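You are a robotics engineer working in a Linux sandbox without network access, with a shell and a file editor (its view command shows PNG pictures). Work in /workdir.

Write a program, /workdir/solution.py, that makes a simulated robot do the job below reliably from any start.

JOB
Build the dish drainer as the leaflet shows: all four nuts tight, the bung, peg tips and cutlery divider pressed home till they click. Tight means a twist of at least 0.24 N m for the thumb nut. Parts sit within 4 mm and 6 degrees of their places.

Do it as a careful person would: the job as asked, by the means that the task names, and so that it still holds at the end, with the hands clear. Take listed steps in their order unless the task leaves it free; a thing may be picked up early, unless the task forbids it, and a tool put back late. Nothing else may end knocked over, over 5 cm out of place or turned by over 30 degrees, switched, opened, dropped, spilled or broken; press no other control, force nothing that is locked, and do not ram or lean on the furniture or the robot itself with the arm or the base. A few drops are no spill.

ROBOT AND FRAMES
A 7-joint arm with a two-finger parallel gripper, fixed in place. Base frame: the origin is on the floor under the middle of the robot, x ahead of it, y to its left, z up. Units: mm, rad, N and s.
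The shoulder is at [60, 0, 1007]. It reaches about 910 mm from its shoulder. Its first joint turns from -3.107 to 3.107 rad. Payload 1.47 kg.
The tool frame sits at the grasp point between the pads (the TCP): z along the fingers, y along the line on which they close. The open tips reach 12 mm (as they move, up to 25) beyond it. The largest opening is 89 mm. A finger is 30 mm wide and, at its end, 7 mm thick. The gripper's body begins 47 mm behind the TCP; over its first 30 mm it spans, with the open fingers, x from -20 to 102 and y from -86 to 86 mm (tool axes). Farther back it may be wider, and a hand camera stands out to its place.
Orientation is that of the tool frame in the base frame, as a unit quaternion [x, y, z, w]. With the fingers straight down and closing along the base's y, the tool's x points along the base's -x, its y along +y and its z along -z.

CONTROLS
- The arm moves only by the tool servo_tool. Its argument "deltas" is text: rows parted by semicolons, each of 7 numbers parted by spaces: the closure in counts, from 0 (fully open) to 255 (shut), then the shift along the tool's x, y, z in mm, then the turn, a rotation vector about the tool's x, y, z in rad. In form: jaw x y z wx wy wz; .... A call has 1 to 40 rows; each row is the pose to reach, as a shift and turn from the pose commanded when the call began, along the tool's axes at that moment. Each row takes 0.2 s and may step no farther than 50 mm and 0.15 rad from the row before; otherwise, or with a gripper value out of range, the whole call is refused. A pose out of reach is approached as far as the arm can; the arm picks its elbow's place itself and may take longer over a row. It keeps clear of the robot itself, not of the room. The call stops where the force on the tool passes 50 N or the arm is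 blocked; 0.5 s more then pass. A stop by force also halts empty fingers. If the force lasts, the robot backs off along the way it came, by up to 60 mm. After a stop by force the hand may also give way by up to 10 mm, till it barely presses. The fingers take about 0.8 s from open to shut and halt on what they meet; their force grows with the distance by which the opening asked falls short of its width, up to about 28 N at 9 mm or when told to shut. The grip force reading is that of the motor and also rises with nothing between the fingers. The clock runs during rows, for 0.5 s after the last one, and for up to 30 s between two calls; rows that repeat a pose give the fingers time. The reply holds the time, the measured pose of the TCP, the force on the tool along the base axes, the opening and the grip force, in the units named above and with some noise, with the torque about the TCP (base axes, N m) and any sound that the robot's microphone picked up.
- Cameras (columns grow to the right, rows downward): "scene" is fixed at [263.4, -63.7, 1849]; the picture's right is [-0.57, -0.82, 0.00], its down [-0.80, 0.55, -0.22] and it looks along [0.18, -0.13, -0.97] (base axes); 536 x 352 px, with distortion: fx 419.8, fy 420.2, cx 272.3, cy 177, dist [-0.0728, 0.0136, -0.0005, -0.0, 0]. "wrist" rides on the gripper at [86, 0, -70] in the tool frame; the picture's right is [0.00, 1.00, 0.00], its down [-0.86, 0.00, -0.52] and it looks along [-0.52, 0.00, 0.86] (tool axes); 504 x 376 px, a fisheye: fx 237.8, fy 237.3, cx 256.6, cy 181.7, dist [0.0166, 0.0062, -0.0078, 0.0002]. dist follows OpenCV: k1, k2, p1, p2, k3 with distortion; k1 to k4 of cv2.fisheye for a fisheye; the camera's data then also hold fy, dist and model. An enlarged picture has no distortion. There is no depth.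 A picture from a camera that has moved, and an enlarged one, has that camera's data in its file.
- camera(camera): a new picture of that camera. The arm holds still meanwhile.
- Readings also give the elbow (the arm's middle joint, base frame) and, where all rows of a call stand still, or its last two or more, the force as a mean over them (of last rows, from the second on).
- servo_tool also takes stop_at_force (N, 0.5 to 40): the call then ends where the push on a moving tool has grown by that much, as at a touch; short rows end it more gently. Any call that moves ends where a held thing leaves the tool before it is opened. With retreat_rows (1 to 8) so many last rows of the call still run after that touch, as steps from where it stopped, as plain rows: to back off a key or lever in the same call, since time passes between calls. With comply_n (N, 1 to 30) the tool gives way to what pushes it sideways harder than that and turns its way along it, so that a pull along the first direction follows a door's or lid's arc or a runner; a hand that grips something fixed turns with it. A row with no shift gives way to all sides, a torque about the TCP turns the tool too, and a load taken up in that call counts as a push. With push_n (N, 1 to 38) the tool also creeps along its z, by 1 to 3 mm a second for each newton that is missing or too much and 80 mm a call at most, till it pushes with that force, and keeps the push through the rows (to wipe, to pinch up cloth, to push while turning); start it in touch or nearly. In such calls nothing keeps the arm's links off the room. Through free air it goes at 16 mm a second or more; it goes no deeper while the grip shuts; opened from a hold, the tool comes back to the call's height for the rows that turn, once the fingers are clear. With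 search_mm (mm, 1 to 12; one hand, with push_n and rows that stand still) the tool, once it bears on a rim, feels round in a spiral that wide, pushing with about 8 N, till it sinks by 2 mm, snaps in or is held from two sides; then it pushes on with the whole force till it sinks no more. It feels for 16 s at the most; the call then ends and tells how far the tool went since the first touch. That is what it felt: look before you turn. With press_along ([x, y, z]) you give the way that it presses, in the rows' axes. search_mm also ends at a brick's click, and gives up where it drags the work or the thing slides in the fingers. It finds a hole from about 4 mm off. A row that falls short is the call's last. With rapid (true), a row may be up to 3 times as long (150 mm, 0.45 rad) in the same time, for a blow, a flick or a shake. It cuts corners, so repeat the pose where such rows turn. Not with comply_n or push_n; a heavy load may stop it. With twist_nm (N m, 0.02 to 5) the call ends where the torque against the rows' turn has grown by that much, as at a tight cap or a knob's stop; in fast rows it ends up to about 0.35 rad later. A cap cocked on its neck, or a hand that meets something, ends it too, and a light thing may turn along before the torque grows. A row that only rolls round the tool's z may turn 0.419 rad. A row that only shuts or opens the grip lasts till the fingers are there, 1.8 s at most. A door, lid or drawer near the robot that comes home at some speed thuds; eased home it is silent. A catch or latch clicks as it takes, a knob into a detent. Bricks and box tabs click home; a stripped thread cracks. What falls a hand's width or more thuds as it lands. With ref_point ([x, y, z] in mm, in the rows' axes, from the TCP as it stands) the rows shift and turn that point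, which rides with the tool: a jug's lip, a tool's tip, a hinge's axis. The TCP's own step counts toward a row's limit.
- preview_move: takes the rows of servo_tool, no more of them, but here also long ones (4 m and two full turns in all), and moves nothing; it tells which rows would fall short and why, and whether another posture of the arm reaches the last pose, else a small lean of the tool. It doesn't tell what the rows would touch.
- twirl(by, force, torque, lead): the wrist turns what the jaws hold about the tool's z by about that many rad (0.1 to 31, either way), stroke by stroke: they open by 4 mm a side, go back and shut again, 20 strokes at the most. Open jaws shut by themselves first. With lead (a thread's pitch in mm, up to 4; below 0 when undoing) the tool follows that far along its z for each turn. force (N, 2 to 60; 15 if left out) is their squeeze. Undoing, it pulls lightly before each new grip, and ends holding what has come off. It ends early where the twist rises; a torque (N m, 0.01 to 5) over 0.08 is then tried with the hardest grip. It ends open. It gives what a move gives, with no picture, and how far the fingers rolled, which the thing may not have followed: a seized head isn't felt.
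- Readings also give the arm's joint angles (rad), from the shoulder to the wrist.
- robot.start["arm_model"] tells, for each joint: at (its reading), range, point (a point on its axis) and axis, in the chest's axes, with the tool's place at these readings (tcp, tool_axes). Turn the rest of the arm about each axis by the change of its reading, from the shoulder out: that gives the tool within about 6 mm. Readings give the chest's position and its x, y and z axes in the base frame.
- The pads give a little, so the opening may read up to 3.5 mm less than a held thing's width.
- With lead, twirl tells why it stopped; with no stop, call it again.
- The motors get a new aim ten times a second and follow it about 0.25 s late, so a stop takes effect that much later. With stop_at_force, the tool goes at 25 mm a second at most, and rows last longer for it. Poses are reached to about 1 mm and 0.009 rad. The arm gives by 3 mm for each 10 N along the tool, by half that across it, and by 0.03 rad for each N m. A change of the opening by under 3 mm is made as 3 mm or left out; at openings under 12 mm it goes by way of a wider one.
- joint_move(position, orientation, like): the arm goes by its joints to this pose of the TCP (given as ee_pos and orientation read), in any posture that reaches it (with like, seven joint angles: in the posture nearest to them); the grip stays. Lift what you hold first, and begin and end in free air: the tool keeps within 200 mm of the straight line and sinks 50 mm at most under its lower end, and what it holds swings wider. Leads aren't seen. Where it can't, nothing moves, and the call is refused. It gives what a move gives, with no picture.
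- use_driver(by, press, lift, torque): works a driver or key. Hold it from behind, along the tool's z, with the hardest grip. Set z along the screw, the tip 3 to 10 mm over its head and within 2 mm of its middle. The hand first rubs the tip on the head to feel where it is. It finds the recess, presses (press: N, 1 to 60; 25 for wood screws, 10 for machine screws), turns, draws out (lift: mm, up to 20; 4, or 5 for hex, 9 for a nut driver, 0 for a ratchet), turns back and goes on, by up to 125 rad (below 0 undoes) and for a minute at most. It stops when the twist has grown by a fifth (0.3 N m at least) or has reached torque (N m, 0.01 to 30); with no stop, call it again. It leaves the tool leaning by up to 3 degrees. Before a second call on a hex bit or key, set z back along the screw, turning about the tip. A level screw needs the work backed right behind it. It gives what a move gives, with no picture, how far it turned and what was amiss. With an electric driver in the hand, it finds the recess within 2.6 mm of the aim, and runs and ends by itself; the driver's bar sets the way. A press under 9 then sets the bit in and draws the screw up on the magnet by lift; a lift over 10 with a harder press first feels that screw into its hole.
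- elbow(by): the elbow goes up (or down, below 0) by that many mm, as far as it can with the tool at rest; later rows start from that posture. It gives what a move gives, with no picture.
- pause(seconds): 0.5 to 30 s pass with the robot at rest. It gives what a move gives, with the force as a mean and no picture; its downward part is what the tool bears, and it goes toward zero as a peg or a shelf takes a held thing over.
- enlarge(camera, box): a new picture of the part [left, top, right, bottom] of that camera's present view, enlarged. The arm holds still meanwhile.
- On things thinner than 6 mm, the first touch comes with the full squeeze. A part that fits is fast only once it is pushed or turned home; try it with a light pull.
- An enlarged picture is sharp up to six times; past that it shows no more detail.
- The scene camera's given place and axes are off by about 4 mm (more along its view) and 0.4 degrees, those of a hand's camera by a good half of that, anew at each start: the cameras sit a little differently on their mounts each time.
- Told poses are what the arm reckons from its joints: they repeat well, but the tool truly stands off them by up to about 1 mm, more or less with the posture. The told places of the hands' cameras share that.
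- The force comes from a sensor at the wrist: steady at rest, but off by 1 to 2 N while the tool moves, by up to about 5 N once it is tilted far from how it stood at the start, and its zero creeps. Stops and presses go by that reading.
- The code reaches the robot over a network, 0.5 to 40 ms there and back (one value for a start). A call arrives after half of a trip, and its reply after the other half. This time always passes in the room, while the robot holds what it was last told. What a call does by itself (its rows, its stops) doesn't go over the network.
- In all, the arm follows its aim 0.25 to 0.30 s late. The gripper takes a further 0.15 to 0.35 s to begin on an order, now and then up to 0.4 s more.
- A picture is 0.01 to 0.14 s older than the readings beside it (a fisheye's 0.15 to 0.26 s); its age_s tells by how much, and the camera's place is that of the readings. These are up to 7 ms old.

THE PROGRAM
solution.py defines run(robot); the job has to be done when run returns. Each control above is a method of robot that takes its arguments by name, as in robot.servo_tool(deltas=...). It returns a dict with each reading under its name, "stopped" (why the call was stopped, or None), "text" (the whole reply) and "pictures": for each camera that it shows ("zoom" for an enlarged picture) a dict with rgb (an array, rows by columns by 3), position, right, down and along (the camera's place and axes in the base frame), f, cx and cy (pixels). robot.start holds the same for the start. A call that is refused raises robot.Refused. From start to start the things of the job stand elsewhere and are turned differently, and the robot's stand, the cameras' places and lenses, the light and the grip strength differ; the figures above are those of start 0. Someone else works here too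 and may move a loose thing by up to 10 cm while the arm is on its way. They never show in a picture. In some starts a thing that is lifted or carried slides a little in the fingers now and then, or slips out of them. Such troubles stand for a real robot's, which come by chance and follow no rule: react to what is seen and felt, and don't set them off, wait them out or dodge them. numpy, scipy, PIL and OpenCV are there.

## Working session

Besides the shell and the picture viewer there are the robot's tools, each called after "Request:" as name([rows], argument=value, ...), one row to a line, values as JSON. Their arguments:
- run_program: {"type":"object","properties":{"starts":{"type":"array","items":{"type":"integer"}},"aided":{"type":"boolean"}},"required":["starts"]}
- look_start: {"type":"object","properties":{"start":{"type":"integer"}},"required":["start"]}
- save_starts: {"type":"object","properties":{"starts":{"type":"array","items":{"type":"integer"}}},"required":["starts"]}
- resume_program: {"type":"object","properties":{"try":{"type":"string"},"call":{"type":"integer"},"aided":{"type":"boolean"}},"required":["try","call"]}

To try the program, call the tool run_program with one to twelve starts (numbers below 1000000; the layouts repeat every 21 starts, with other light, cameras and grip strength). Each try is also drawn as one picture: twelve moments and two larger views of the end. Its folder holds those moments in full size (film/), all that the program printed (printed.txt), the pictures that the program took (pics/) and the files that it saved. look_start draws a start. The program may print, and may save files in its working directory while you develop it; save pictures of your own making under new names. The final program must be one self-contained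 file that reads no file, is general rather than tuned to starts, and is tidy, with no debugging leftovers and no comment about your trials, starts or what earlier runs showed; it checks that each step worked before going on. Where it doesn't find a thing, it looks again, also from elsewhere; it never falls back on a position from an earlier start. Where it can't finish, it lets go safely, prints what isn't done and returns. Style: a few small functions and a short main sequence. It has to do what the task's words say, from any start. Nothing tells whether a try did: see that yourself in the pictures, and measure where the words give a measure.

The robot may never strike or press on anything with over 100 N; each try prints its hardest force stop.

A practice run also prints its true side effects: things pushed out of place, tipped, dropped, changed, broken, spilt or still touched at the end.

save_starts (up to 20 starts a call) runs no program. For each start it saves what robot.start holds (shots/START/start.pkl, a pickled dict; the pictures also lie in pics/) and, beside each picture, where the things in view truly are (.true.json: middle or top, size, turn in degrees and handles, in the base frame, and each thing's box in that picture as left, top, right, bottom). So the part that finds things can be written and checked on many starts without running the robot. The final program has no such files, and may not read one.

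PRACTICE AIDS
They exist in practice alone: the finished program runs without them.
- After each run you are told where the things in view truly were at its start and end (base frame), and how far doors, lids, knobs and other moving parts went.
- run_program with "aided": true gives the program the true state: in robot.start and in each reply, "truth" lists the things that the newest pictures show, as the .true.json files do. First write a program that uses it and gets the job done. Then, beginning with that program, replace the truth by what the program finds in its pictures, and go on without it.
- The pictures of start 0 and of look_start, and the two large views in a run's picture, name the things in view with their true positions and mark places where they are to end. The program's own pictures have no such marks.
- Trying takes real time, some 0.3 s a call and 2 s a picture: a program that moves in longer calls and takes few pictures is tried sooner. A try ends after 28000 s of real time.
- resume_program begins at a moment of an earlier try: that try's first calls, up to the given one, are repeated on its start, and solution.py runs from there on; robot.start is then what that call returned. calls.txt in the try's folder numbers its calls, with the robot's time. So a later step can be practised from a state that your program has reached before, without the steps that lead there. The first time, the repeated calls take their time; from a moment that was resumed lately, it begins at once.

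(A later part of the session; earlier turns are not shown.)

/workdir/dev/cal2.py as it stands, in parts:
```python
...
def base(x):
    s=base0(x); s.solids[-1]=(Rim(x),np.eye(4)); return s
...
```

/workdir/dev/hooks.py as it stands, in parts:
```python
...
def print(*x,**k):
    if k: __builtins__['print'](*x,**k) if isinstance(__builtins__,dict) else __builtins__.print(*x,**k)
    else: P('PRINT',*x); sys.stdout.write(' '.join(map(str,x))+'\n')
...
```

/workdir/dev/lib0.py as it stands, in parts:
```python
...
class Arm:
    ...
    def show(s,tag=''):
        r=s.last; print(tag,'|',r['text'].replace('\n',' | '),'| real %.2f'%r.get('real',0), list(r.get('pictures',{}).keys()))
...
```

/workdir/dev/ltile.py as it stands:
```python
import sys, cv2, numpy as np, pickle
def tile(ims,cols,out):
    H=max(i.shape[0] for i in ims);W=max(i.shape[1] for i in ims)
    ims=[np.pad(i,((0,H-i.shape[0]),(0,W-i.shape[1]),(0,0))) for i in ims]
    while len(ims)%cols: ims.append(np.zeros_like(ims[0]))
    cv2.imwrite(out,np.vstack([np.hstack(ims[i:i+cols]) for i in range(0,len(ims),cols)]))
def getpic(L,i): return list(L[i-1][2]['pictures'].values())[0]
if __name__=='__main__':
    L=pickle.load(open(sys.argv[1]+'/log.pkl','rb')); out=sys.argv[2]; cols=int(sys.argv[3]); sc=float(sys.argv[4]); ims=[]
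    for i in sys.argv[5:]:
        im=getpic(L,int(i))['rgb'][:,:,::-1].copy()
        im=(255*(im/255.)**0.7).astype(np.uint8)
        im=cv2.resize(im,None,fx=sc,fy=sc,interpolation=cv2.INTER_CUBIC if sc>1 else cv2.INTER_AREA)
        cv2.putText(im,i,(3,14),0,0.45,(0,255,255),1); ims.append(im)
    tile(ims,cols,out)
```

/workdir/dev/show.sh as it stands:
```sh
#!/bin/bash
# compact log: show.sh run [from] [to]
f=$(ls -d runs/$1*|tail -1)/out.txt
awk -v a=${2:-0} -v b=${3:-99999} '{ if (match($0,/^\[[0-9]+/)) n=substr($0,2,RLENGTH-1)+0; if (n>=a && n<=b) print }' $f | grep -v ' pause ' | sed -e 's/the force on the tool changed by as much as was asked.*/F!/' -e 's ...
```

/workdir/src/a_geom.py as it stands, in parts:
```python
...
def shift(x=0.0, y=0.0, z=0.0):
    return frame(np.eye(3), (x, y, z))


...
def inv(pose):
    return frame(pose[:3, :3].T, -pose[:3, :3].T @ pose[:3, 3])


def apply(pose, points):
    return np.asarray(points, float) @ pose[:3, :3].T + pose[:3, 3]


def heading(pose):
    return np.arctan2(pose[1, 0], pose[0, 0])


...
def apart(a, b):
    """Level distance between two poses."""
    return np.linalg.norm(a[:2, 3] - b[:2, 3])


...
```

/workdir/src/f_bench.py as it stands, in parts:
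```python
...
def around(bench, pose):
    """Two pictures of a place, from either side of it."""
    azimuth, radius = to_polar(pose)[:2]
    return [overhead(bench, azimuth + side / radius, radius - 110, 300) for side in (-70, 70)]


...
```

Request:
run_program(starts=[5,7,8,9,10,12,13,14,15,16,17,18])

```text
start 5: the program ran to its end; ended at 1092 s after 840 calls; force stops 0; side effects: none; picture: runs/020_start5/film.png
truly, at the start (base frame, mm): dish drainer base middle [534.0, 296.0, 761.0], turned -52.0 degrees; bamboo rail middle [308.0, 372.0, 749.0], turned 52.0 degrees; bamboo rail middle [269.0, 431.0, 749.0], turned 46.0 degrees; plate hoop middle [618.0, 64.0, 795.0], turned -49.0 degrees; plate hoop middle [642.0, 37.0, 795.0], turned -49.0 degrees; plate hoop middle [665.0, 9.0, 795.0], turned -49.0 degrees; plate hoop middle [686.0, -14.0, 795.0], turned -49.0 degrees; plate hoop middle [712.0, -45.0, 795.0], turned -49.0 degrees; glass peg middle [700.0, 122.0, 801.0], turned -49.0 degrees; glass peg middle [739.0, 76.0, 801.0], turned -49.0 degrees; glass peg middle [779.0, 31.0, 801.0], turned -49.0 degrees; cutlery cup middle [327.0, 584.0, 790.0], turned -145.0 degrees; drain bung middle [463.0, 73.0, 753.0], turned -95.0 degrees; thumb nut middle [176.0, 435.0, 748.0], turned -132.0 degrees; thumb nut middle [393.0, 163.0, 748.0], turned -83.0 degrees; thumb nut middle [574.0, -64.0, 748.0], turned -113.0 degrees
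truly, at the end (base frame, mm): dish drainer base middle [534.0, 296.0, 761.0], turned -52.0 degrees; bamboo rail middle [543.0, 304.0, 762.0], turned -52.0 degrees; bamboo rail middle [473.0, 248.0, 762.0], turned -52.0 degrees; plate hoop middle [464.0, 333.0, 804.0], turned -52.0 degrees; plate hoop middle [487.0, 303.0, 804.0], turned -52.0 degrees; plate hoop middle [508.0, 276.0, 804.0], turned -52.0 degrees; plate hoop middle [529.0, 250.0, 804.0], turned -52.0 degrees; plate hoop middle [552.0, 219.0, 804.0], turned -52.0 degrees; glass peg middle [520.0, 435.0, 810.0], turned 11.0 degrees; glass peg middle [564.0, 378.0, 810.0], turned 8.0 degrees; glass peg middle [609.0, 321.0, 810.0], turned -7.0 degrees; cutlery cup middle [327.0, 584.0, 790.0], turned -145.0 degrees; drain bung middle [519.0, 261.0, 767.0], turned -88.0 degrees; thumb nut middle [469.0, 398.0, 779.0], turned -175.0 degrees; thumb nut middle [399.0, 342.0, 779.0], turned -82.0 degrees; thumb nut middle [546.0, 153.0, 779.0], turned 38.0 degrees
trying again: the tip does not sit in its place
trying again: the arm did not get to its goal
trying again: the arm did not get to its goal
trying again: the arm did not get to its goal
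trying again: the arm did not get to its goal
trying again: the arm did not get to its goal
trying again: the arm did not get to its goal
stopped: the tip could not be fitted; not done: tip, cup, divider

start 7: the program ran to its end; ended at 955 s after 707 calls; force stops 0; side effects: none; picture: runs/020_start7/film.png
truly, at the start (base frame, mm): dish drainer base middle [414.0, 364.0, 761.0], turned -42.0 degrees; bamboo rail middle [262.0, 492.0, 749.0], turned 42.0 degrees; bamboo rail middle [217.0, 519.0, 749.0], turned 43.0 degrees; plate hoop middle [649.0, 217.0, 795.0], turned -47.0 degrees; plate hoop middle [674.0, 191.0, 795.0], turned -47.0 degrees; plate hoop middle [699.0, 165.0, 795.0], turned -47.0 degrees; plate hoop middle [721.0, 142.0, 795.0], turned -47.0 degrees; plate hoop middle [749.0, 113.0, 795.0], turned -47.0 degrees; glass peg middle [729.0, 279.0, 801.0], turned -47.0 degrees; glass peg middle [770.0, 235.0, 801.0], turned -47.0 degrees; glass peg middle [811.0, 192.0, 801.0], turned -47.0 degrees; cutlery cup middle [179.0, 670.0, 790.0], turned 63.0 degrees; drain bung middle [609.0, 270.0, 753.0], turned 49.0 degrees; thumb nut middle [213.0, 267.0, 748.0], turned 35.0 degrees; thumb nut middle [430.0, 113.0, 748.0], turned 34.0 degrees; thumb nut middle [257.0, 229.0, 748.0], turned 137.0 degrees
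truly, at the end (base frame, mm): dish drainer base middle [414.0, 363.0, 761.0], turned -42.0 degrees; bamboo rail middle [362.0, 306.0, 762.0], turned -42.0 degrees; bamboo rail middle [422.0, 373.0, 762.0], turned -42.0 degrees; plate hoop middle [340.0, 387.0, 804.0], turned -42.0 degrees; plate hoop middle [675.0, 189.0, 794.0], turned -47.0 degrees; plate hoop middle [365.0, 364.0, 804.0], turned -42.0 degrees; plate hoop middle [392.0, 340.0, 804.0], turned -42.0 degrees; plate hoop middle [419.0, 316.0, 804.0], turned -43.0 degrees; glass peg middle [729.0, 279.0, 801.0], turned -47.0 degrees; glass peg middle [770.0, 235.0, 801.0], turned -47.0 degrees; glass peg middle [811.0, 192.0, 801.0], turned -47.0 degrees; cutlery cup middle [179.0, 670.0, 790.0], turned 63.0 degrees; drain bung middle [405.0, 327.0, 767.0], turned -38.0 degrees; thumb nut middle [273.0, 386.0, 779.0], turned 31.0 degrees; thumb nut middle [511.0, 292.0, 779.0], turned 46.0 degrees; thumb nut middle [451.0, 225.0, 779.0], turned 117.0 degrees
trying again: the hoop slipped out of the fingers
trying again: the hoop did not go in
trying again: no hoop is to be seen
trying again: the arm did not get to its goal
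trying again: the arm did not get to its goal
trying again: the arm did not get to its goal
trying again: the arm did not get to its goal
trying again: the arm did not get to its goal
stopped: the hoop could not be fitted; not done: hoop, peg, peg, peg, tip, tip, tip, cup, divider

start 8: the program ran to its end; ended at 940 s after 695 calls; force stops 0; side effects: none; picture: runs/020_start8/film.png
truly, at the start (base frame, mm): dish drainer base middle [459.0, -183.0, 761.0], turned -89.0 degrees; bamboo rail middle [422.0, 5.0, 749.0], turned 0.0 degrees; bamboo rail middle [531.0, 55.0, 749.0], turned -175.0 degrees; plate hoop middle [416.0, -448.0, 795.0], turned -92.0 degrees; plate hoop middle [414.0, -484.0, 795.0], turned -92.0 degrees; plate hoop middle [413.0, -520.0, 795.0], turned -92.0 degrees; plate hoop middle [411.0, -551.0, 795.0], turned -92.0 degrees; plate hoop middle [410.0, -592.0, 795.0], turned -92.0 degrees; glass peg middle [515.0, -462.0, 801.0], turned -92.0 degrees; glass peg middle [513.0, -522.0, 801.0], turned -92.0 degrees; glass peg middle [510.0, -582.0, 801.0], turned -92.0 degrees; cutlery cup middle [473.0, 187.0, 790.0], turned 100.0 degrees; drain bung middle [239.0, -481.0, 753.0], turned -88.0 degrees; thumb nut middle [259.0, -314.0, 748.0], turned -94.0 degrees; thumb nut middle [294.0, 73.0, 748.0], turned 115.0 degrees; thumb nut middle [237.0, -234.0, 748.0], turned 104.0 degrees
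truly, at the end (base frame, mm): dish drainer base middle [458.0, -183.0, 761.0], turned -89.0 degrees; bamboo rail middle [381.0, -184.0, 762.0], turned -89.0 degrees; bamboo rail middle [471.0, -183.0, 762.0], turned 91.0 degrees; plate hoop middle [425.0, -112.0, 804.0], turned -89.0 degrees; plate hoop middle [425.0, -148.0, 804.0], turned -89.0 degrees; plate hoop middle [426.0, -182.0, 804.0], turned -89.0 degrees; plate hoop middle [427.0, -220.0, 804.0], turned -89.0 degrees; plate hoop middle [427.0, -256.0, 804.0], turned -89.0 degrees; glass peg middle [531.0, -63.0, 810.0], turned -44.0 degrees; glass peg middle [532.0, -135.0, 810.0], turned -74.0 degrees; glass peg middle [533.0, -207.0, 810.0], turned -89.0 degrees; cutlery cup middle [536.0, -287.0, 803.0], turned 26.0 degrees; drain bung middle [426.0, -201.0, 767.0], turned -42.0 degrees; thumb nut middle [473.0, -303.0, 779.0], turned -118.0 degrees; thumb nut middle [378.0, -64.0, 779.0], turned 80.0 degrees; thumb nut middle [468.0, -63.0, 779.0], turned 144.0 degrees
trying again: the nut is not where it was

start 9: the program ran to its end; ended at 913 s after 668 calls; force stops 0; side effects: none; picture: runs/020_start9/film.png
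truly, at the start (base frame, mm): dish drainer base middle [527.0, 320.0, 761.0], turned -49.0 degrees; bamboo rail middle [383.0, 463.0, 749.0], turned 47.0 degrees; bamboo rail middle [277.0, 471.0, 749.0], turned 38.0 degrees; plate hoop middle [623.0, 65.0, 795.0], turned -37.0 degrees; plate hoop middle [652.0, 43.0, 795.0], turned -37.0 degrees; plate hoop middle [680.0, 22.0, 795.0], turned -37.0 degrees; plate hoop middle [705.0, 3.0, 795.0], turned -37.0 degrees; plate hoop middle [738.0, -22.0, 795.0], turned -37.0 degrees; glass peg middle [691.0, 139.0, 801.0], turned -37.0 degrees; glass peg middle [739.0, 103.0, 801.0], turned -37.0 degrees; glass peg middle [787.0, 67.0, 801.0], turned -37.0 degrees; cutlery cup middle [191.0, 528.0, 790.0], turned 0.0 degrees; drain bung middle [609.0, -81.0, 753.0], turned 54.0 degrees; thumb nut middle [291.0, 281.0, 748.0], turned 80.0 degrees; thumb nut middle [459.0, 147.0, 748.0], turned -115.0 degrees; thumb nut middle [509.0, 82.0, 748.0], turned 56.0 degrees
truly, at the end (base frame, mm): dish drainer base middle [523.0, 314.0, 761.0], turned -47.0 degrees; bamboo rail middle [532.0, 323.0, 762.0], turned -47.0 degrees; bamboo rail middle [466.0, 262.0, 762.0], turned 133.0 degrees; plate hoop middle [451.0, 346.0, 804.0], turned -48.0 degrees; plate hoop middle [475.0, 319.0, 804.0], turned -48.0 degrees; plate hoop middle [499.0, 292.0, 804.0], turned -48.0 degrees; plate hoop middle [524.0, 266.0, 804.0], turned -48.0 degrees; plate hoop middle [740.0, -23.0, 794.0], turned -37.0 degrees; glass peg middle [691.0, 139.0, 801.0], turned -37.0 degrees; glass peg middle [739.0, 103.0, 801.0], turned -37.0 degrees; glass peg middle [787.0, 67.0, 801.0], turned -37.0 degrees; cutlery cup middle [191.0, 528.0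, 790.0], turned 0.0 degrees; drain bung middle [511.0, 279.0, 767.0], turned -176.0 degrees; thumb nut middle [547.0, 173.0, 779.0], turned 40.0 degrees; thumb nut middle [451.0, 411.0, 779.0], turned -110.0 degrees; thumb nut middle [613.0, 234.0, 779.0], turned 16.0 degrees
trying again: the rail slipped out of the fingers
trying again: the nut did not go in
trying again: the hoop slipped out of the fingers
trying again: the arm did not get to its goal
trying again: the arm did not get to its goal
trying again: the arm did not get to its goal
trying again: the arm did not get to its goal
trying again: the arm did not get to its goal
stopped: the hoop could not be fitted; not done: hoop, peg, peg, peg, tip, tip, tip, cup, divider

start 10: the program ran to its end; ended at 65 s after 30 calls; force stops 0; side effects: none; picture: runs/020_start10/film.png
truly, at the start (base frame, mm): dish drainer base middle [463.0, -190.0, 761.0], turned -87.0 degrees; bamboo rail middle [481.0, 3.0, 749.0], turned -1.0 degrees; bamboo rail middle [477.0, 107.0, 749.0], turned -6.0 degrees; plate hoop middle [393.0, -461.0, 795.0], turned -87.0 degrees; plate hoop middle [394.0, -497.0, 795.0], turned -87.0 degrees; plate hoop middle [396.0, -533.0, 795.0], turned -87.0 degrees; plate hoop middle [398.0, -564.0, 795.0], turned -87.0 degrees; plate hoop middle [400.0, -605.0, 795.0], turned -87.0 degrees; glass peg middle [493.0, -466.0, 801.0], turned -87.0 degrees; glass peg middle [496.0, -526.0, 801.0], turned -87.0 degrees; glass peg middle [499.0, -585.0, 801.0], turned -87.0 degrees; cutlery cup middle [423.0, 203.0, 790.0], turned -143.0 degrees; drain bung middle [397.0, -665.0, 753.0], turned -26.0 degrees; thumb nut middle [281.0, -165.0, 748.0], turned -163.0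 degrees; thumb nut middle [300.0, -386.0, 748.0], turned -49.0 degrees; thumb nut middle [280.0, -60.0, 748.0], turned 33.0 degrees
truly, at the end (base frame, mm): dish drainer base middle [463.0, -190.0, 761.0], turned -87.0 degrees; bamboo rail middle [481.0, 3.0, 749.0], turned -1.0 degrees; bamboo rail middle [477.0, 107.0, 749.0], turned -6.0 degrees; plate hoop middle [393.0, -461.0, 795.0], turned -87.0 degrees; plate hoop middle [394.0, -497.0, 795.0], turned -87.0 degrees; plate hoop middle [396.0, -533.0, 795.0], turned -87.0 degrees; plate hoop middle [398.0, -564.0, 795.0], turned -87.0 degrees; plate hoop middle [400.0, -605.0, 795.0], turned -87.0 degrees; glass peg middle [493.0, -466.0, 801.0], turned -87.0 degrees; glass peg middle [496.0, -526.0, 801.0], turned -87.0 degrees; glass peg middle [499.0, -585.0, 801.0], turned -87.0 degrees; cutlery cup middle [423.0, 203.0, 790.0], turned -143.0 degrees; drain bung middle [397.0, -665.0, 753.0], turned -26.0 degrees; thumb nut middle [281.0, -165.0, 748.0], turned -163.0 degrees; thumb nut middle [300.0, -386.0, 748.0], turned -49.0 degrees; thumb nut middle [280.0, -60.0, 748.0], turned 33.0 degrees
trying again: the bung is out of reach or hemmed in
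trying again: the bung is out of reach or hemmed in
trying again: the bung is out of reach or hemmed in
trying again: the bung is out of reach or hemmed in
trying again: the bung is out of reach or hemmed in
trying again: the bung is out of reach or hemmed in
stopped: the bung could not be fitted; not done: bung, rail, rail, nut, nut, nut, nut, hoop, hoop, hoop, hoop, hoop, peg, peg, peg, tip, tip, tip, cup, divider

start 12: the program ran to its end; ended at 841 s after 619 calls; force stops 0; side effects: none; picture: runs/020_start12/film.png
truly, at the start (base frame, mm): dish drainer base middle [473.0, 411.0, 761.0], turned -53.0 degrees; bamboo rail middle [246.0, 495.0, 749.0], turned -143.0 degrees; bamboo rail middle [226.0, 629.0, 749.0], turned 56.0 degrees; plate hoop middle [597.0, 155.0, 795.0], turned -42.0 degrees; plate hoop middle [623.0, 131.0, 795.0], turned -42.0 degrees; plate hoop middle [650.0, 107.0, 795.0], turned -42.0 degrees; plate hoop middle [673.0, 86.0, 795.0], turned -42.0 degrees; plate hoop middle [703.0, 58.0, 795.0], turned -42.0 degrees; glass peg middle [671.0, 223.0, 801.0], turned -42.0 degrees; glass peg middle [716.0, 182.0, 801.0], turned -42.0 degrees; glass peg middle [760.0, 142.0, 801.0], turned -42.0 degrees; cutlery cup middle [20.0, 637.0, 790.0], turned 66.0 degrees; drain bung middle [503.0, 50.0, 753.0], turned -8.0 degrees; thumb nut middle [258.0, 363.0, 748.0], turned -63.0 degrees; thumb nut middle [470.0, 176.0, 748.0], turned 123.0 degrees; thumb nut middle [381.0, 229.0, 748.0], turned 155.0 degrees
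truly, at the end (base frame, mm): dish drainer base middle [473.0, 410.0, 761.0], turned -53.0 degrees; bamboo rail middle [410.0, 363.0, 762.0], turned -53.0 degrees; bamboo rail middle [483.0, 417.0, 762.0], turned 127.0 degrees; plate hoop middle [404.0, 446.0, 804.0], turned -53.0 degrees; plate hoop middle [425.0, 419.0, 804.0], turned -53.0 degrees; plate hoop middle [447.0, 390.0, 804.0], turned -53.0 degrees; plate hoop middle [469.0, 360.0, 804.0], turned -53.0 degrees; plate hoop middle [491.0, 332.0, 804.0], turned -53.0 degrees; glass peg middle [462.0, 549.0, 810.0], turned 23.0 degrees; glass peg middle [505.0, 492.0, 810.0], turned 51.0 degrees; glass peg middle [548.0, 434.0, 810.0], turned -23.0 degrees; cutlery cup middle [20.0, 637.0, 790.0], turned 66.0 degrees; drain bung middle [457.0, 376.0, 767.0], turned 74.0 degrees; thumb nut middle [410.0, 513.0, 779.0], turned -77.0 degrees; thumb nut middle [482.0, 267.0, 779.0], turned 106.0 degrees; thumb nut middle [338.0, 459.0, 779.0], turned 171.0 degrees
trying again: the nut did not go in
trying again: the tip is out of reach or hemmed in
trying again: the tip is out of reach or hemmed in
trying again: the tip is out of reach or hemmed in
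trying again: the tip is out of reach or hemmed in
trying again: the tip is out of reach or hemmed in
trying again: the tip is out of reach or hemmed in
stopped: the tip could not be fitted; not done: tip, cup, divider

start 13: the program ran to its end; ended at 945 s after 692 calls; force stops 0; side effects: none; picture: runs/020_start13/film.png
truly, at the start (base frame, mm): dish drainer base middle [466.0, 335.0, 761.0], turned -45.0 degrees; bamboo rail middle [317.0, 470.0, 749.0], turned 47.0 degrees; bamboo rail middle [230.0, 529.0, 749.0], turned 35.0 degrees; plate hoop middle [615.0, 109.0, 795.0], turned -52.0 degrees; plate hoop middle [638.0, 81.0, 795.0], turned -52.0 degrees; plate hoop middle [660.0, 53.0, 795.0], turned -52.0 degrees; plate hoop middle [679.0, 28.0, 795.0], turned -52.0 degrees; plate hoop middle [705.0, -4.0, 795.0], turned -52.0 degrees; glass peg middle [700.0, 164.0, 801.0], turned -52.0 degrees; glass peg middle [737.0, 117.0, 801.0], turned -52.0 degrees; glass peg middle [774.0, 69.0, 801.0], turned -52.0 degrees; cutlery cup middle [190.0, 629.0, 790.0], turned -149.0 degrees; drain bung middle [363.0, 121.0, 753.0], turned -159.0 degrees; thumb nut middle [536.0, 126.0, 748.0], turned -54.0 degrees; thumb nut middle [313.0, 166.0, 748.0], turned -66.0 degrees; thumb nut middle [305.0, 232.0, 748.0], turned 73.0 degrees
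truly, at the end (base frame, mm): dish drainer base middle [466.0, 334.0, 761.0], turned -45.0 degrees; bamboo rail middle [474.0, 343.0, 762.0], turned -45.0 degrees; bamboo rail middle [411.0, 279.0, 762.0], turned -45.0 degrees; plate hoop middle [391.0, 363.0, 804.0], turned -45.0 degrees; plate hoop middle [416.0, 339.0, 804.0], turned -45.0 degrees; plate hoop middle [441.0, 313.0, 804.0], turned -45.0 degrees; plate hoop middle [470.0, 285.0, 804.0], turned -45.0 degrees; plate hoop middle [494.0, 261.0, 804.0], turned -45.0 degrees; glass peg middle [434.0, 470.0, 810.0], turned 16.0 degrees; glass peg middle [485.0, 420.0, 810.0], turned 15.0 degrees; glass peg middle [536.0, 370.0, 810.0], turned -14.0 degrees; cutlery cup middle [593.0, 312.0, 803.0], turned 120.0 degrees; drain bung middle [455.0, 298.0, 767.0], turned -143.0 degrees; thumb nut middle [496.0, 195.0, 779.0], turned -168.0 degrees; thumb nut middle [560.0, 259.0, 779.0], turned -67.0 degrees; thumb nut middle [389.0, 427.0, 779.0], turned 68.0 degrees
trying again: the nut is not where it was

start 14: the program ran to its end; ended at 929 s after 690 calls; force stops 0; side effects: none; picture: runs/020_start14/film.png
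truly, at the start (base frame, mm): dish drainer base middle [457.0, 316.0, 761.0], turned -45.0 degrees; bamboo rail middle [262.0, 384.0, 749.0], turned -134.0 degrees; bamboo rail middle [60.0, 590.0, 749.0], turned 124.0 degrees; plate hoop middle [645.0, 91.0, 795.0], turned -53.0 degrees; plate hoop middle [667.0, 62.0, 795.0], turned -53.0 degrees; plate hoop middle [689.0, 34.0, 795.0], turned -53.0 degrees; plate hoop middle [708.0, 9.0, 795.0], turned -53.0 degrees; plate hoop middle [732.0, -23.0, 795.0], turned -53.0 degrees; glass peg middle [730.0, 144.0, 801.0], turned -53.0 degrees; glass peg middle [767.0, 96.0, 801.0], turned -53.0 degrees; glass peg middle [803.0, 49.0, 801.0], turned -53.0 degrees; cutlery cup middle [376.0, 622.0, 790.0], turned 32.0 degrees; drain bung middle [636.0, 198.0, 753.0], turned -74.0 degrees; thumb nut middle [315.0, 215.0, 748.0], turned -37.0 degrees; thumb nut middle [513.0, 76.0, 748.0], turned 132.0 degrees; thumb nut middle [430.0, 35.0, 748.0], turned 29.0 degrees
truly, at the end (base frame, mm): dish drainer base middle [457.0, 316.0, 761.0], turned -45.0 degrees; bamboo rail middle [402.0, 261.0, 762.0], turned 135.0 degrees; bamboo rail middle [465.0, 324.0, 762.0], turned -45.0 degrees; plate hoop middle [382.0, 344.0, 804.0], turned -45.0 degrees; plate hoop middle [408.0, 318.0, 804.0], turned -45.0 degrees; plate hoop middle [434.0, 292.0, 804.0], turned -45.0 degrees; plate hoop middle [459.0, 267.0, 804.0], turned -45.0 degrees; plate hoop middle [485.0, 242.0, 804.0], turned -45.0 degrees; glass peg middle [426.0, 452.0, 810.0], turned 15.0 degrees; glass peg middle [477.0, 402.0, 810.0], turned 0.0 degrees; glass peg middle [528.0, 351.0, 810.0], turned -15.0 degrees; cutlery cup middle [584.0, 293.0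, 803.0], turned -28.0 degrees; drain bung middle [447.0, 280.0, 767.0], turned -119.0 degrees; thumb nut middle [381.0, 409.0, 779.0], turned -44.0 degrees; thumb nut middle [487.0, 176.0, 779.0], turned -175.0 degrees; thumb nut middle [317.0, 345.0, 779.0], turned 69.0 degrees

start 15: the program ran to its end; ended at 928 s after 706 calls; force stops 0; side effects: none; picture: runs/020_start15/film.png
truly, at the start (base frame, mm): dish drainer base middle [540.0, -102.0, 761.0], turned -83.0 degrees; bamboo rail middle [421.0, 99.0, 749.0], turned 0.0 degrees; bamboo rail middle [519.0, 158.0, 749.0], turned -6.0 degrees; plate hoop middle [502.0, -340.0, 795.0], turned -94.0 degrees; plate hoop middle [500.0, -376.0, 795.0], turned -94.0 degrees; plate hoop middle [498.0, -412.0, 795.0], turned -94.0 degrees; plate hoop middle [496.0, -443.0, 795.0], turned -94.0 degrees; plate hoop middle [493.0, -484.0, 795.0], turned -94.0 degrees; glass peg middle [602.0, -356.0, 801.0], turned -94.0 degrees; glass peg middle [598.0, -416.0, 801.0], turned -94.0 degrees; glass peg middle [594.0, -476.0, 801.0], turned -94.0 degrees; cutlery cup middle [597.0, 325.0, 790.0], turned -132.0 degrees; drain bung middle [309.0, -414.0, 753.0], turned 22.0 degrees; thumb nut middle [361.0, 265.0, 748.0], turned -12.0 degrees; thumb nut middle [373.0, -92.0, 748.0], turned 160.0 degrees; thumb nut middle [345.0, -227.0, 748.0], turned 176.0 degrees
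truly, at the end (base frame, mm): dish drainer base middle [540.0, -102.0, 761.0], turned -83.0 degrees; bamboo rail middle [552.0, -101.0, 762.0], turned -83.0 degrees; bamboo rail middle [462.0, -111.0, 762.0], turned -83.0 degrees; plate hoop middle [499.0, -35.0, 804.0], turned -84.0 degrees; plate hoop middle [503.0, -70.0, 804.0], turned -83.0 degrees; plate hoop middle [508.0, -108.0, 804.0], turned -83.0 degrees; plate hoop middle [512.0, -142.0, 804.0], turned -84.0 degrees; plate hoop middle [516.0, -178.0, 804.0], turned -84.0 degrees; glass peg middle [600.0, 24.0, 810.0], turned -23.0 degrees; glass peg middle [608.0, -48.0, 810.0], turned -67.0 degrees; glass peg middle [617.0, -119.0, 810.0], turned -83.0 degrees; cutlery cup middle [627.0, -198.0, 803.0], turned 162.0 degrees; drain bung middle [509.0, -124.0, 767.0], turned 74.0 degrees; thumb nut middle [537.0, 18.0, 779.0], turned -59.0 degrees; thumb nut middle [476.0, -231.0, 779.0], turned 143.0 degrees; thumb nut middle [566.0, -220.0, 779.0], turned -166.0 degrees
trying again: the nut did not go in

start 16: the program ran to its end; ended at 280 s after 148 calls; force stops 0; side effects: none; picture: runs/020_start16/film.png
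truly, at the start (base frame, mm): dish drainer base middle [478.0, 366.0, 761.0], turned -45.0 degrees; bamboo rail middle [274.0, 502.0, 749.0], turned 50.0 degrees; bamboo rail middle [137.0, 707.0, 749.0], turned 144.0 degrees; plate hoop middle [597.0, 141.0, 795.0], turned -45.0 degrees; plate hoop middle [623.0, 115.0, 795.0], turned -45.0 degrees; plate hoop middle [648.0, 90.0, 795.0], turned -45.0 degrees; plate hoop middle [670.0, 67.0, 795.0], turned -45.0 degrees; plate hoop middle [699.0, 39.0, 795.0], turned -45.0 degrees; glass peg middle [675.0, 204.0, 801.0], turned -45.0 degrees; glass peg middle [717.0, 162.0, 801.0], turned -45.0 degrees; glass peg middle [759.0, 119.0, 801.0], turned -45.0 degrees; cutlery cup middle [380.0, 739.0, 790.0], turned 114.0 degrees; drain bung middle [575.0, 6.0, 753.0], turned -129.0 degrees; thumb nut middle [355.0, 216.0, 748.0], turned -168.0 degrees; thumb nut middle [233.0, 374.0, 748.0], turned -41.0 degrees; thumb nut middle [470.0, 142.0, 748.0], turned -169.0 degrees
truly, at the end (base frame, mm): dish drainer base middle [457.0, 291.0, 772.0], turned 30.0 degrees; bamboo rail middle [470.0, 286.0, 776.0], turned 48.0 degrees; bamboo rail middle [193.0, 664.0, 749.0], turned -36.0 degrees; plate hoop middle [600.0, 138.0, 795.0], turned -46.0 degrees; plate hoop middle [623.0, 115.0, 795.0], turned -46.0 degrees; plate hoop middle [648.0, 89.0, 795.0], turned -46.0 degrees; plate hoop middle [670.0, 66.0, 794.0], turned -46.0 degrees; plate hoop middle [700.0, 33.0, 794.0], turned -46.0 degrees; glass peg middle [678.0, 201.0, 801.0], turned -46.0 degrees; glass peg middle [720.0, 158.0, 801.0], turned -44.0 degrees; glass peg middle [762.0, 115.0, 801.0], turned -44.0 degrees; cutlery cup middle [380.0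, 739.0, 790.0], turned 114.0 degrees; drain bung middle [490.0, 272.0, 777.0], turned 126.0 degrees; thumb nut middle [233.0, 374.0, 748.0], turned -41.0 degrees; thumb nut middle [470.0, 142.0, 748.0], turned -169.0 degrees; thumb nut middle [502.0, 53.0, 748.0], turned -139.0 degrees
trying again: the rail did not go in
trying again: the rail slipped out of the fingers
trying again: the rail did not go in
trying again: the rail did not go in
trying again: the rail did not go in
trying again: the rail did not go in
stopped: the rail could not be fitted; not done: rail, rail, nut, nut, nut, nut, hoop, hoop, hoop, hoop, hoop, peg, peg, peg, tip, tip, tip, cup, divider

start 17: the program ran to its end; ended at 824 s after 624 calls; force stops 0; side effects: none; picture: runs/020_start17/film.png
truly, at the start (base frame, mm): dish drainer base middle [454.0, -186.0, 761.0], turned -89.0 degrees; bamboo rail middle [422.0, 5.0, 749.0], turned 0.0 degrees; bamboo rail middle [381.0, 95.0, 749.0], turned 3.0 degrees; plate hoop middle [384.0, -495.0, 795.0], turned -88.0 degrees; plate hoop middle [385.0, -531.0, 795.0], turned -88.0 degrees; plate hoop middle [387.0, -567.0, 795.0], turned -88.0 degrees; plate hoop middle [388.0, -598.0, 795.0], turned -88.0 degrees; plate hoop middle [390.0, -639.0, 795.0], turned -88.0 degrees; glass peg middle [484.0, -500.0, 801.0], turned -88.0 degrees; glass peg middle [487.0, -560.0, 801.0], turned -88.0 degrees; glass peg middle [489.0, -620.0, 801.0], turned -88.0 degrees; cutlery cup middle [537.0, 180.0, 790.0], turned -70.0 degrees; drain bung middle [237.0, -687.0, 753.0], turned -8.0 degrees; thumb nut middle [250.0, -97.0, 748.0], turned -95.0 degrees; thumb nut middle [247.0, -256.0, 748.0], turned 44.0 degrees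; thumb nut middle [262.0, -149.0, 748.0], turned 78.0 degrees
truly, at the end (base frame, mm): dish drainer base middle [454.0, -186.0, 761.0], turned -89.0 degrees; bamboo rail middle [376.0, -188.0, 762.0], turned -89.0 degrees; bamboo rail middle [466.0, -186.0, 762.0], turned -89.0 degrees; plate hoop middle [420.0, -113.0, 804.0], turned -89.0 degrees; plate hoop middle [420.0, -151.0, 804.0], turned -89.0 degrees; plate hoop middle [421.0, -187.0, 804.0], turned -89.0 degrees; plate hoop middle [422.0, -224.0, 804.0], turned -89.0 degrees; plate hoop middle [423.0, -261.0, 804.0], turned 91.0 degrees; glass peg middle [525.0, -66.0, 810.0], turned -43.0 degrees; glass peg middle [527.0, -138.0, 811.0], turned -73.0 degrees; glass peg middle [530.0, -210.0, 810.0], turned -89.0 degrees; cutlery cup middle [537.0, 180.0, 790.0], turned -70.0 degrees; drain bung middle [421.0, -205.0, 767.0], turned 39.0 degrees; thumb nut middle [379.0, -308.0, 779.0], turned -117.0 degrees; thumb nut middle [463.0, -66.0, 779.0], turned 85.0 degrees; thumb nut middle [469.0, -306.0, 779.0], turned 30.0 degrees
trying again: the nut is not where it was
trying again: the hoop did not go in
trying again: the tip is out of reach or hemmed in
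trying again: the tip is out of reach or hemmed in
trying again: the tip is out of reach or hemmed in
trying again: the tip is out of reach or hemmed in
trying again: the tip is out of reach or hemmed in
trying again: the tip is out of reach or hemmed in
stopped: the tip could not be fitted; not done: tip, cup, divider

start 18: the program ran to its end; ended at 901 s after 638 calls; force stops 0; side effects: none; picture: runs/020_start18/film.png
truly, at the start (base frame, mm): dish drainer base middle [546.0, 94.0, 761.0], turned 91.0 degrees; bamboo rail middle [496.0, 296.0, 749.0], turned 6.0 degrees; bamboo rail middle [698.0, 394.0, 749.0], turned -6.0 degrees; plate hoop middle [608.0, -175.0, 795.0], turned -106.0 degrees; plate hoop middle [598.0, -210.0, 795.0], turned -106.0 degrees; plate hoop middle [588.0, -245.0, 795.0], turned -106.0 degrees; plate hoop middle [580.0, -275.0, 795.0], turned -106.0 degrees; plate hoop middle [569.0, -314.0, 795.0], turned -106.0 degrees; glass peg middle [701.0, -211.0, 801.0], turned -106.0 degrees; glass peg middle [685.0, -269.0, 801.0], turned -106.0 degrees; glass peg middle [669.0, -327.0, 801.0], turned -106.0 degrees; cutlery cup middle [347.0, 547.0, 790.0], turned -93.0 degrees; drain bung middle [321.0, -297.0, 753.0], turned -147.0 degrees; thumb nut middle [385.0, 179.0, 748.0], turned -125.0 degrees; thumb nut middle [507.0, 395.0, 748.0], turned 133.0 degrees; thumb nut middle [345.0, 28.0, 748.0], turned -95.0 degrees
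truly, at the end (base frame, mm): dish drainer base middle [546.0, 94.0, 761.0], turned 91.0 degrees; bamboo rail middle [534.0, 93.0, 762.0], turned 91.0 degrees; bamboo rail middle [623.0, 96.0, 762.0], turned 91.0 degrees; plate hoop middle [581.0, 23.0, 804.0], turned -89.0 degrees; plate hoop middle [579.0, 56.0, 804.0], turned -89.0 degrees; plate hoop middle [588.0, -247.0, 794.0], turned -106.0 degrees; plate hoop middle [578.0, 91.0, 804.0], turned -89.0 degrees; plate hoop middle [586.0, 83.0, 774.0], turned 98.0 degrees; glass peg middle [701.0, -211.0, 801.0], turned -106.0 degrees; glass peg middle [685.0, -269.0, 801.0], turned -106.0 degrees; glass peg middle [669.0, -327.0, 801.0], turned -106.0 degrees; cutlery cup middle [347.0, 547.0, 790.0], turned -93.0 degrees; drain bung middle [578.0, 112.0, 767.0], turned -84.0 degrees; thumb nut middle [621.0, 215.0, 779.0], turned -131.0 degrees; thumb nut middle [537.0, -27.0, 779.0], turned 81.0 degrees; thumb nut middle [531.0, 213.0, 779.0], turned -69.0 degrees
trying again: the hoop slipped out of the fingers
trying again: the hoop did not go in
trying again: the hoop did not go in
trying again: the hoop does not sit in its place
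trying again: no hoop is to be seen
trying again: the arm did not get to its goal
trying again: no hoop is to be seen
stopped: the hoop could not be fitted; not done: hoop, hoop, peg, peg, peg, tip, tip, tip, cup, divider
```

```bash
cd /workdir; cat > dev/around.sh <<'E'
#!/bin/bash
# around.sh run pattern nth before after
d=$(ls -d runs/$1|tail -1); n=$(grep "$2" $d/out.txt | sed -n "${3}p" | sed -e 's/^\[\([0-9]*\).*/\1/')
W=${W:-170} dev/show.sh $1 $((n-$4)) $((n+$5)) | sed -E -e 's/servo ([0-9]+) ([0-9]+) [-0-9. e]* (\{|>)/s\1 \2 \3/' -e 's/ T [-0-9.]*//' 
E
chmod +x dev/around.sh; for s in 7 9 18; do echo == $s; dev/around.sh 020_start$s 'hoop slipped' 1 6 0; done; echo == 9 rail; dev/around.sh 020_start9 'rail slipped' 1 6 0;  echo == 16; dev/around.sh 020_start16 'rail did not' 1 14 12
```

```text
== 7
[371 524]    s3 199 > 672.5 191.6 878.9 F 0.0 -0.4 0.1 w 19.9
[373 525]    fit sight HOOP [66] 0.86 at [672.4 193.1 743.8] d [0.21 0.38 0.  ] [ 2.89  0.04 -0.09] 0.3s
[374 526]    s1 199 > 674.8 189.5 874.7 F -0.4 -0.2 -0.1 w 19.9
[375 528]    s5 199 {'stop_at_force': 8} > 675.0 189.1 854.0 F 0.0 -0.4 0.0 w 19.9
[376 529]    s1 255 > 675.0 189.2 854.0 F -0.1 -0.3 0.0 w 12.0
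[377 531]    s3 255 > 674.8 189.1 878.7 F -0.1 -0.4 0.0 w 0.0 stopped in row 3: the held thing left the tool; the commanded pose is now the me
[377 531] PRINT trying again: the hoop slipped out of the fingers
[377 531]    chose hoop [697. 167. 744.] polar [658.33  -0.5   -0.    -0.  ] 0.5s
== 9
[477 680]    s3 199 > 735.4 -20.4 879.5 F -0.5 0.6 0.5 w 19.9
[479 681]    fit sight HOOP [100] 0.86 at [735.91 -19.81 743.9 ] d [ 0.22 -0.1  -0.  ] [ 2.86  0.07 -0.11] 0.3s
[480 682]    s1 199 > 739.0 -23.3 874.7 F -0.3 0.5 0.6 w 19.9
[481 684]    s5 199 {'stop_at_force': 8} > 738.9 -23.1 853.7 F -0.6 0.5 0.2 w 19.9
[482 685]    s1 255 > 738.7 -23.0 854.7 F -0.6 0.4 0.2 w 12.2
[483 686]    s3 255 > 739.2 -22.4 879.0 F -0.7 0.4 0.2 w 0.0 stopped in row 3: the held thing left the tool; the commanded pose is now the mea
[483 686] PRINT trying again: the hoop slipped out of the fingers
== 18
[395 564]    s3 199 > 587.8 -242.3 880.1 F -0.1 0.1 0.7 w 20.0
[397 566]    fit sight HOOP [74] 0.85 at [ 588.43 -242.31  743.6 ] d [ 0.26 -0.02 -0.  ] [ 2.8   0.09 -0.01] 0.3s
[398 566]    s1 199 > 586.8 -246.3 874.8 F 0.4 0.3 0.5 w 20.0
[399 568]    s5 199 {'stop_at_force': 8} > 586.9 -246.9 855.2 F 0.5 0.5 0.4 w 20.0
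[400 569]    s1 255 > 586.8 -246.7 855.1 F 0.4 0.9 0.4 w 12.0
[401 571]    s3 255 > 586.5 -246.6 879.3 F 0.4 0.8 0.4 w 0.0 stopped in row 3: the held thing left the tool; the commanded pose is now the meas
[401 571] PRINT trying again: the hoop slipped out of the fingers
[401 571]    chose hoop [ 578. -277.  744.] polar [587.6   -0.21  -0.     0.  ] 0.4s
== 9 rail
[85 136]    s5 163 > 307.8 496.9 791.8 F -0.5 0.3 0.8 w 31.5
[87 137]    fit sight RAIL [23] 0.93 at [276.88 470.91 739.9 ] d [ 0.13 -0.37  0.  ] [-0.    0.    0.03] 0.1s
[88 138]    s1 163 > 308.4 495.2 787.1 F -0.2 0.2 0.3 w 31.5
[89 139]    s4 163 {'stop_at_force': 8} > 308.0 495.4 767.5 F -0.3 0.2 0.3 w 31.5
[90 140]    s1 255 > 307.9 495.6 767.7 F -0.3 0.0 0.7 w 24.1
[91 142]    s3 255 > 307.7 495.8 791.8 F -0.3 0.1 0.1 w 0.0 stopped in row 3: the held thing left the tool; the commanded pose is now the meas
[91 142] PRINT trying again: the rail slipped out of the fingers
== 16
[63 110]    s5 163 > 272.4 501.7 792.9 F 0.1 0.2 -0.6 w 31.9
[65 111]    fit sight RAIL [17] 0.96 at [272.91 502.36 740.3 ] d [ 0.  0. -0.] [-0. -0. -0.] 0.1s
[66 112]    s1 163 > 272.4 502.7 787.9 F 0.2 0.3 -0.1 w 31.9
[67 113]    s4 163 {'stop_at_force': 8} > 272.8 502.3 768.8 F 0.1 0.6 -0.2 w 31.9
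[68 115]    s1 255 > 272.8 502.3 768.9 F -0.1 0.7 -0.1 w 24.0
[69 116]    s3 255 > 272.8 502.0 792.5 F 0.4 0.0 -0.7 w 24.0
[70 117]    s3 255 > 272.9 501.9 910.5 F 0.0 0.3 -0.5 w 24.0
[71 121]    s17 255 > 485.9 376.2 828.8 F -0.1 0.1 -1.4 w 24.0
[73 122]    fit sight_fixture BASE [18] 0.79 at [477.31 367.02 740.18] d [ 0.28  0.24 -0.12] [ 0.06  0.1  -0.01] 0.2s
[74 122]    fit sight_held RAIL [19] 0.82 at [485.77 376.06 800.37] d [-0.07  0.04  0.07] [0.01 0.15 0.18] 0.1s
[74 122]    fit sight_held RAIL [20] 0.82 at [485.81 376.02 800.46] d [-0.03  0.    0.16] [0.01 0.14 0.19] 0.2s
[75 123]    s1 255 > 485.6 376.0 815.4 F 0.1 -0.1 -0.8 w 24.0
[76 126]    s21 255 {'stop_at_force': 6} > 485.9 376.0 802.6 F 0.5 1.0 0.9 w 24.0 stopped in row 9: F!
[77 126]    s2 255 > 484.7 374.8 814.0 F 0.5 0.2 -14.3 w 24.0
[77 126] PRINT trying again: the rail did not go in
[78 128]    s3 255 > 486.6 376.3 911.2 F 0.2 0.5 -13.7 w 24.0
[79 130]    s4 255 > 485.3 374.8 828.0 F 0.2 0.4 -13.3 w 24.0
[81 132]    fit sight_fixture BASE [21] 0.14 at [470.37 361.25 739.96] d [-6.94 -5.77 -0.34] [-0.02  0.02 -1.53] 0.2s
[82 133]    s3 255 > 485.5 374.9 909.1 F -0.2 0.3 -12.6 w 24.4
[83 136]    s13 255 > 429.2 249.5 1041.3 F 0.3 0.3 -0.7 w 0.0 heard: thud stopped in row 13: the held thing left the tool; the 
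[84 137] PRINT trying again: the rail slipped out of the fingers
[84 137]    chose rail [134. 706. 740.] polar [691.55  -1.11  -0.    -0.  ] 0.1s
[85 142]    s17 163 > 166.8 683.9 890.3 F 0.6 0.5 -0.5 w 31.9
[87 143]    stock gone [] lack [] [22] 0.3s
[87 143]    chose rail [165. 687. 740.] polar [694.72  -1.1   -0.     0.  ] 0.2s
[88 145]    s5 163 > 165.2 687.5 794.9 F 0.3 0.9 1.0 w 31.9
```

```bash
cd /workdir; cat > /tmp/s.py <<'E'
exec(open('/workdir/dev/base.py').read())
import os
for s in sys.argv[1:]:
    f=sorted(glob.glob(f'runs/{s}/state_*.pkl'),key=lambda n:int(n.split('_')[-1][:-4]))[-1]; d=pickle.load(open(f,'rb'))
    print(s,f,'base',d['base'][1][:2,3].round(),'holder',d['holder'][1][:2,3].round(),round(np.degrees(heading(d['holder'][1]))))
    for n,p in d['loose']:
        if n in('tip','bung','divider','cup'): print('  ',n,p[:2,3].round(),'r',round(apart(p,shift(60))),'in holder',apply(inv(d['holder'][1]),p[:3,3])[:2].round())
E
python3 /tmp/s.py 020_start12 020_start17 020_start10 020_start5; dev/around.sh 020_start5 'does not sit' 1 14 14; grep 'out of reach' runs/020_start5/out.txt | tail -3 | cut -c1-330;  grep 'out of reach' runs/020_start7/out.txt | tail -2 | cut -c1-330; grep 'out of reach' runs/020_start9/out.txt | tail -2 | cut -c1-330; grep -c joint runs/020*/out.txt; grep -c elbow runs/020*/out.txt
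```

```text
020_start12 runs/020_start12/state_617.pkl base [473. 410.] holder [665. 127.] -42
   tip [898. 134.] r 848 in holder [167. 162.]
   cup [ 20. 637.] r 638 in holder [-820.  -57.]
   divider [189. 747.] r 758 in holder [-770.  138.]
020_start17 runs/020_start17/state_622.pkl base [ 454. -186.] holder [ 411. -564.] -87
   tip [ 725. -564.] r 872 in holder [ 14. 313.]
   cup [539. 183.] r 513 in holder [-741.  162.]
   divider [375. 198.] r 372 in holder [-764.   -2.]
020_start10 runs/020_start10/state_28.pkl base [ 463. -189.] holder [ 420. -531.] -87
   bung [418. 191.] r 405 in holder [-721.   33.]
   tip [ 456. -389.] r 555 in holder [-140.   42.]
   tip [ 244. -303.] r 354 in holder [-237. -165.]
   tip [ 326. -716.] r 764 in holder [ 180. -103.]
   cup [422. 202.] r 415 in holder [-732.   39.]
   divider [308. 182.] r 308 in holder [-718.  -76.]
020_start5 runs/020_start5/state_642.pkl base [534. 296.] holder [682.  28.] -50
   cup [327. 584.] r 642 in holder [-653.   92.]
   divider [114. 552.] r 555 in holder [-768.  -91.]
[573 778]    s1 163 > 523.3 438.0 929.5 F 0.3 0.3 -0.1 w 31.9
[574 779]    s2 255 > 519.8 435.4 948.0 F 0.1 0.2 0.0 w 0.0
[575 781]    s1 255 > 519.8 435.0 919.1 F 0.0 0.3 0.1 w 0.0
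[576 784]    s12 255 {'stop_at_force': 4} > 519.9 435.2 896.0 F 0.0 0.3 0.2 w 0.0
[577 785]    s3 255 > 520.5 434.9 892.1 F -0.2 0.1 4.2 w 0.0
[578 786]    s3 255 > 521.5 436.7 892.2 F -0.2 -0.4 13.2 w 0.0
[579 787]    s3 255 > 522.2 437.0 892.0 F 0.5 -0.9 19.7 w 0.0
[580 788]    s3 255 > 521.4 437.0 892.2 F -0.9 -0.4 28.1 w 0.0
[581 789]    s3 255 > 521.1 437.1 892.2 F -1.1 -0.7 36.1 w 0.0
[582 790]    s2 255 > 521.6 436.5 892.2 F -1.0 -1.1 42.2 w 0.0
[583 792]    s2 255 > 522.7 436.2 892.5 F -0.1 0.3 2.6 w 0.0 stops so far: 1 stopped in row 2: the arm was blocked; the commanded pos
[584 792]    s1 255 > 519.1 435.9 892.1 F 0.1 0.2 2.4 w 0.0 stops so far: 1
[585 794]    s2 255 > 519.1 435.9 920.4 F -0.1 0.6 -0.2 w 0.0 stops so far: 1
[587 795]    fit inspect TIP [130] 0.24 at [520.07 436.   850.63] d [-0.45  0.74 -7.27] [-0.22 -0.27  0.  ] 0.1s
[587 795] PRINT trying again: the tip does not sit in its place
[587 795]    chose tip [842. -99. 740.] polar [784.57  -0.13   0.     0.45] 0.4s
[588 800]    s17 148 > 837.9 -98.9 892.1 F -0.9 1.0 0.1 w 36.9 stops so far: 1
[590 800]    stock gone [] lack ['tip'] [131] 0.2s
[590 800]    chose tip [843. -98. 740.] polar [785.11  -0.13  -0.     0.45] 0.4s
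[591 802]    s1 148 > 838.1 -97.4 906.4 F -1.2 1.3 -1.0 w 36.9 stops so far: 1
[592 804]    s5 148 > 838.8 -98.0 799.1 F -0.8 1.4 -0.1 w 36.9 stops so far: 1
[594 805]    fit sight TIP [132] 0.91 at [842.71 -98.74 739.9 ] d [ 0.12 -0.27  0.  ] [-0. -0.  0.] 0.1s
[595 806]    s1 148 > 839.0 -97.9 793.9 F -0.6 1.1 0.2 w 36.9 stops so far: 1
[596 807]    s5 148 {'stop_at_force': 8} > 839.4 -98.8 771.0 F -0.8 1.3 0.0 w 36.9 stops so far: 1
[597 808]    s1 255 > 839.4 -98.8 771.0 F -0.7 1.3 0.0 w 17.1 stops so far: 1
[598 810]    s4 255 > 839.1 -98.5 795.5 F -0.9 1.0 -0.3 w 17.1 stops so far: 1
[599 811]    s4 255 > 839.2 -98.5 949.3 F -1.2 1.7 0.1 w 17.1 stops so far: 1
[600 816]    s18 255 > 517.7 433.9 917.1 F -0.2 1.0 -0.1 w 17.1 stops so far: 1
[831 1083]    elbow {'by': 200} > 359.7 137.4 1038.9 F -0.5 1.5 -0.4 T -0.14 w 88.9 J-1.1,-1.6,0.7,2.6,1.2,1.8,-1.0 out of reach, approached as far as the arm can: row 1 stops so far: 1
[837 1088]    servo 6 0 -43.9 -175 -24 0.268 -0.0003 -0.491  > 217.4 288.6 1039.3 F 0.6 1.1 -0.7 T -0.03 w 88.9 J-1.1,-2.0,0.4,2.6,1.5,2.5,-1.1 out of reach, approached as far as the arm can: row 1 (row 1: the arm would meet the robot's body; short by 11.0 mm and 0.035 rad) stops so far: 1
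[840 1092]    elbow {'by': 200} > 242.2 333.3 1060.1 F 0.1 1.1 -0.4 T -0.02 w 88.9 J-1.1,-1.6,0.7,2.0,1.2,2.4,-1.1 out of reach, approached as far as the arm can: row 1 stops so far: 1
[704 952]    servo 6 0 -44 -175 -23.9 0.268 -0.0006 -0.49  > 229.4 282.0 1040.0 F -0.1 0.7 -0.3 T -0.03 w 88.5 J-1.1,-2.0,0.4,2.6,1.4,2.4,-1.1 out of reach, approached as far as the arm can: row 1 (row 1: the arm would meet the robot's body; short by 23.0 mm and 0.07 rad)
[707 955]    elbow {'by': 200} > 255.3 325.9 1059.7 F 0.1 0.2 -0.2 T 0.0 w 88.5 J-1.1,-1.6,0.7,2.0,1.2,2.4,-1.1 out of reach, approached as far as the arm can: row 1
[665 910]    servo 6 0 -44.6 -175 -23.9 0.268 0.0005 -0.493  > 229.8 283.3 1039.9 F -1.2 0.4 0.0 T -0.13 w 88.9 J-1.1,-2.0,0.4,2.6,1.4,2.4,-1.1 out of reach, approached as far as the arm can: row 1 (row 1: the arm would meet the robot's body; short by 23.0 mm and 0.07 rad)
[668 914]    elbow {'by': 200} > 254.8 325.7 1060.1 F -0.6 0.5 -0.4 T -0.04 w 88.9 J-1.1,-1.6,0.7,2.0,1.2,2.4,-1.1 out of reach, approached as far as the arm can: row 1
runs/020_start10/out.txt:0
runs/020_start12/out.txt:1
runs/020_start13/out.txt:1
runs/020_start14/out.txt:1
runs/020_start15/out.txt:1
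runs/020_start16/out.txt:0
runs/020_start17/out.txt:1
runs/020_start18/out.txt:5
runs/020_start5/out.txt:0
runs/020_start7/out.txt:5
runs/020_start8/out.txt:0
runs/020_start9/out.txt:3
runs/020_start10/out.txt:1
runs/020_start12/out.txt:9
runs/020_start13/out.txt:6
runs/020_start14/out.txt:6
runs/020_start15/out.txt:7
runs/020_start16/out.txt:4
runs/020_start17/out.txt:3
runs/020_start18/out.txt:19
runs/020_start5/out.txt:27
runs/020_start7/out.txt:29
runs/020_start8/out.txt:2
runs/020_start9/out.txt:25
```

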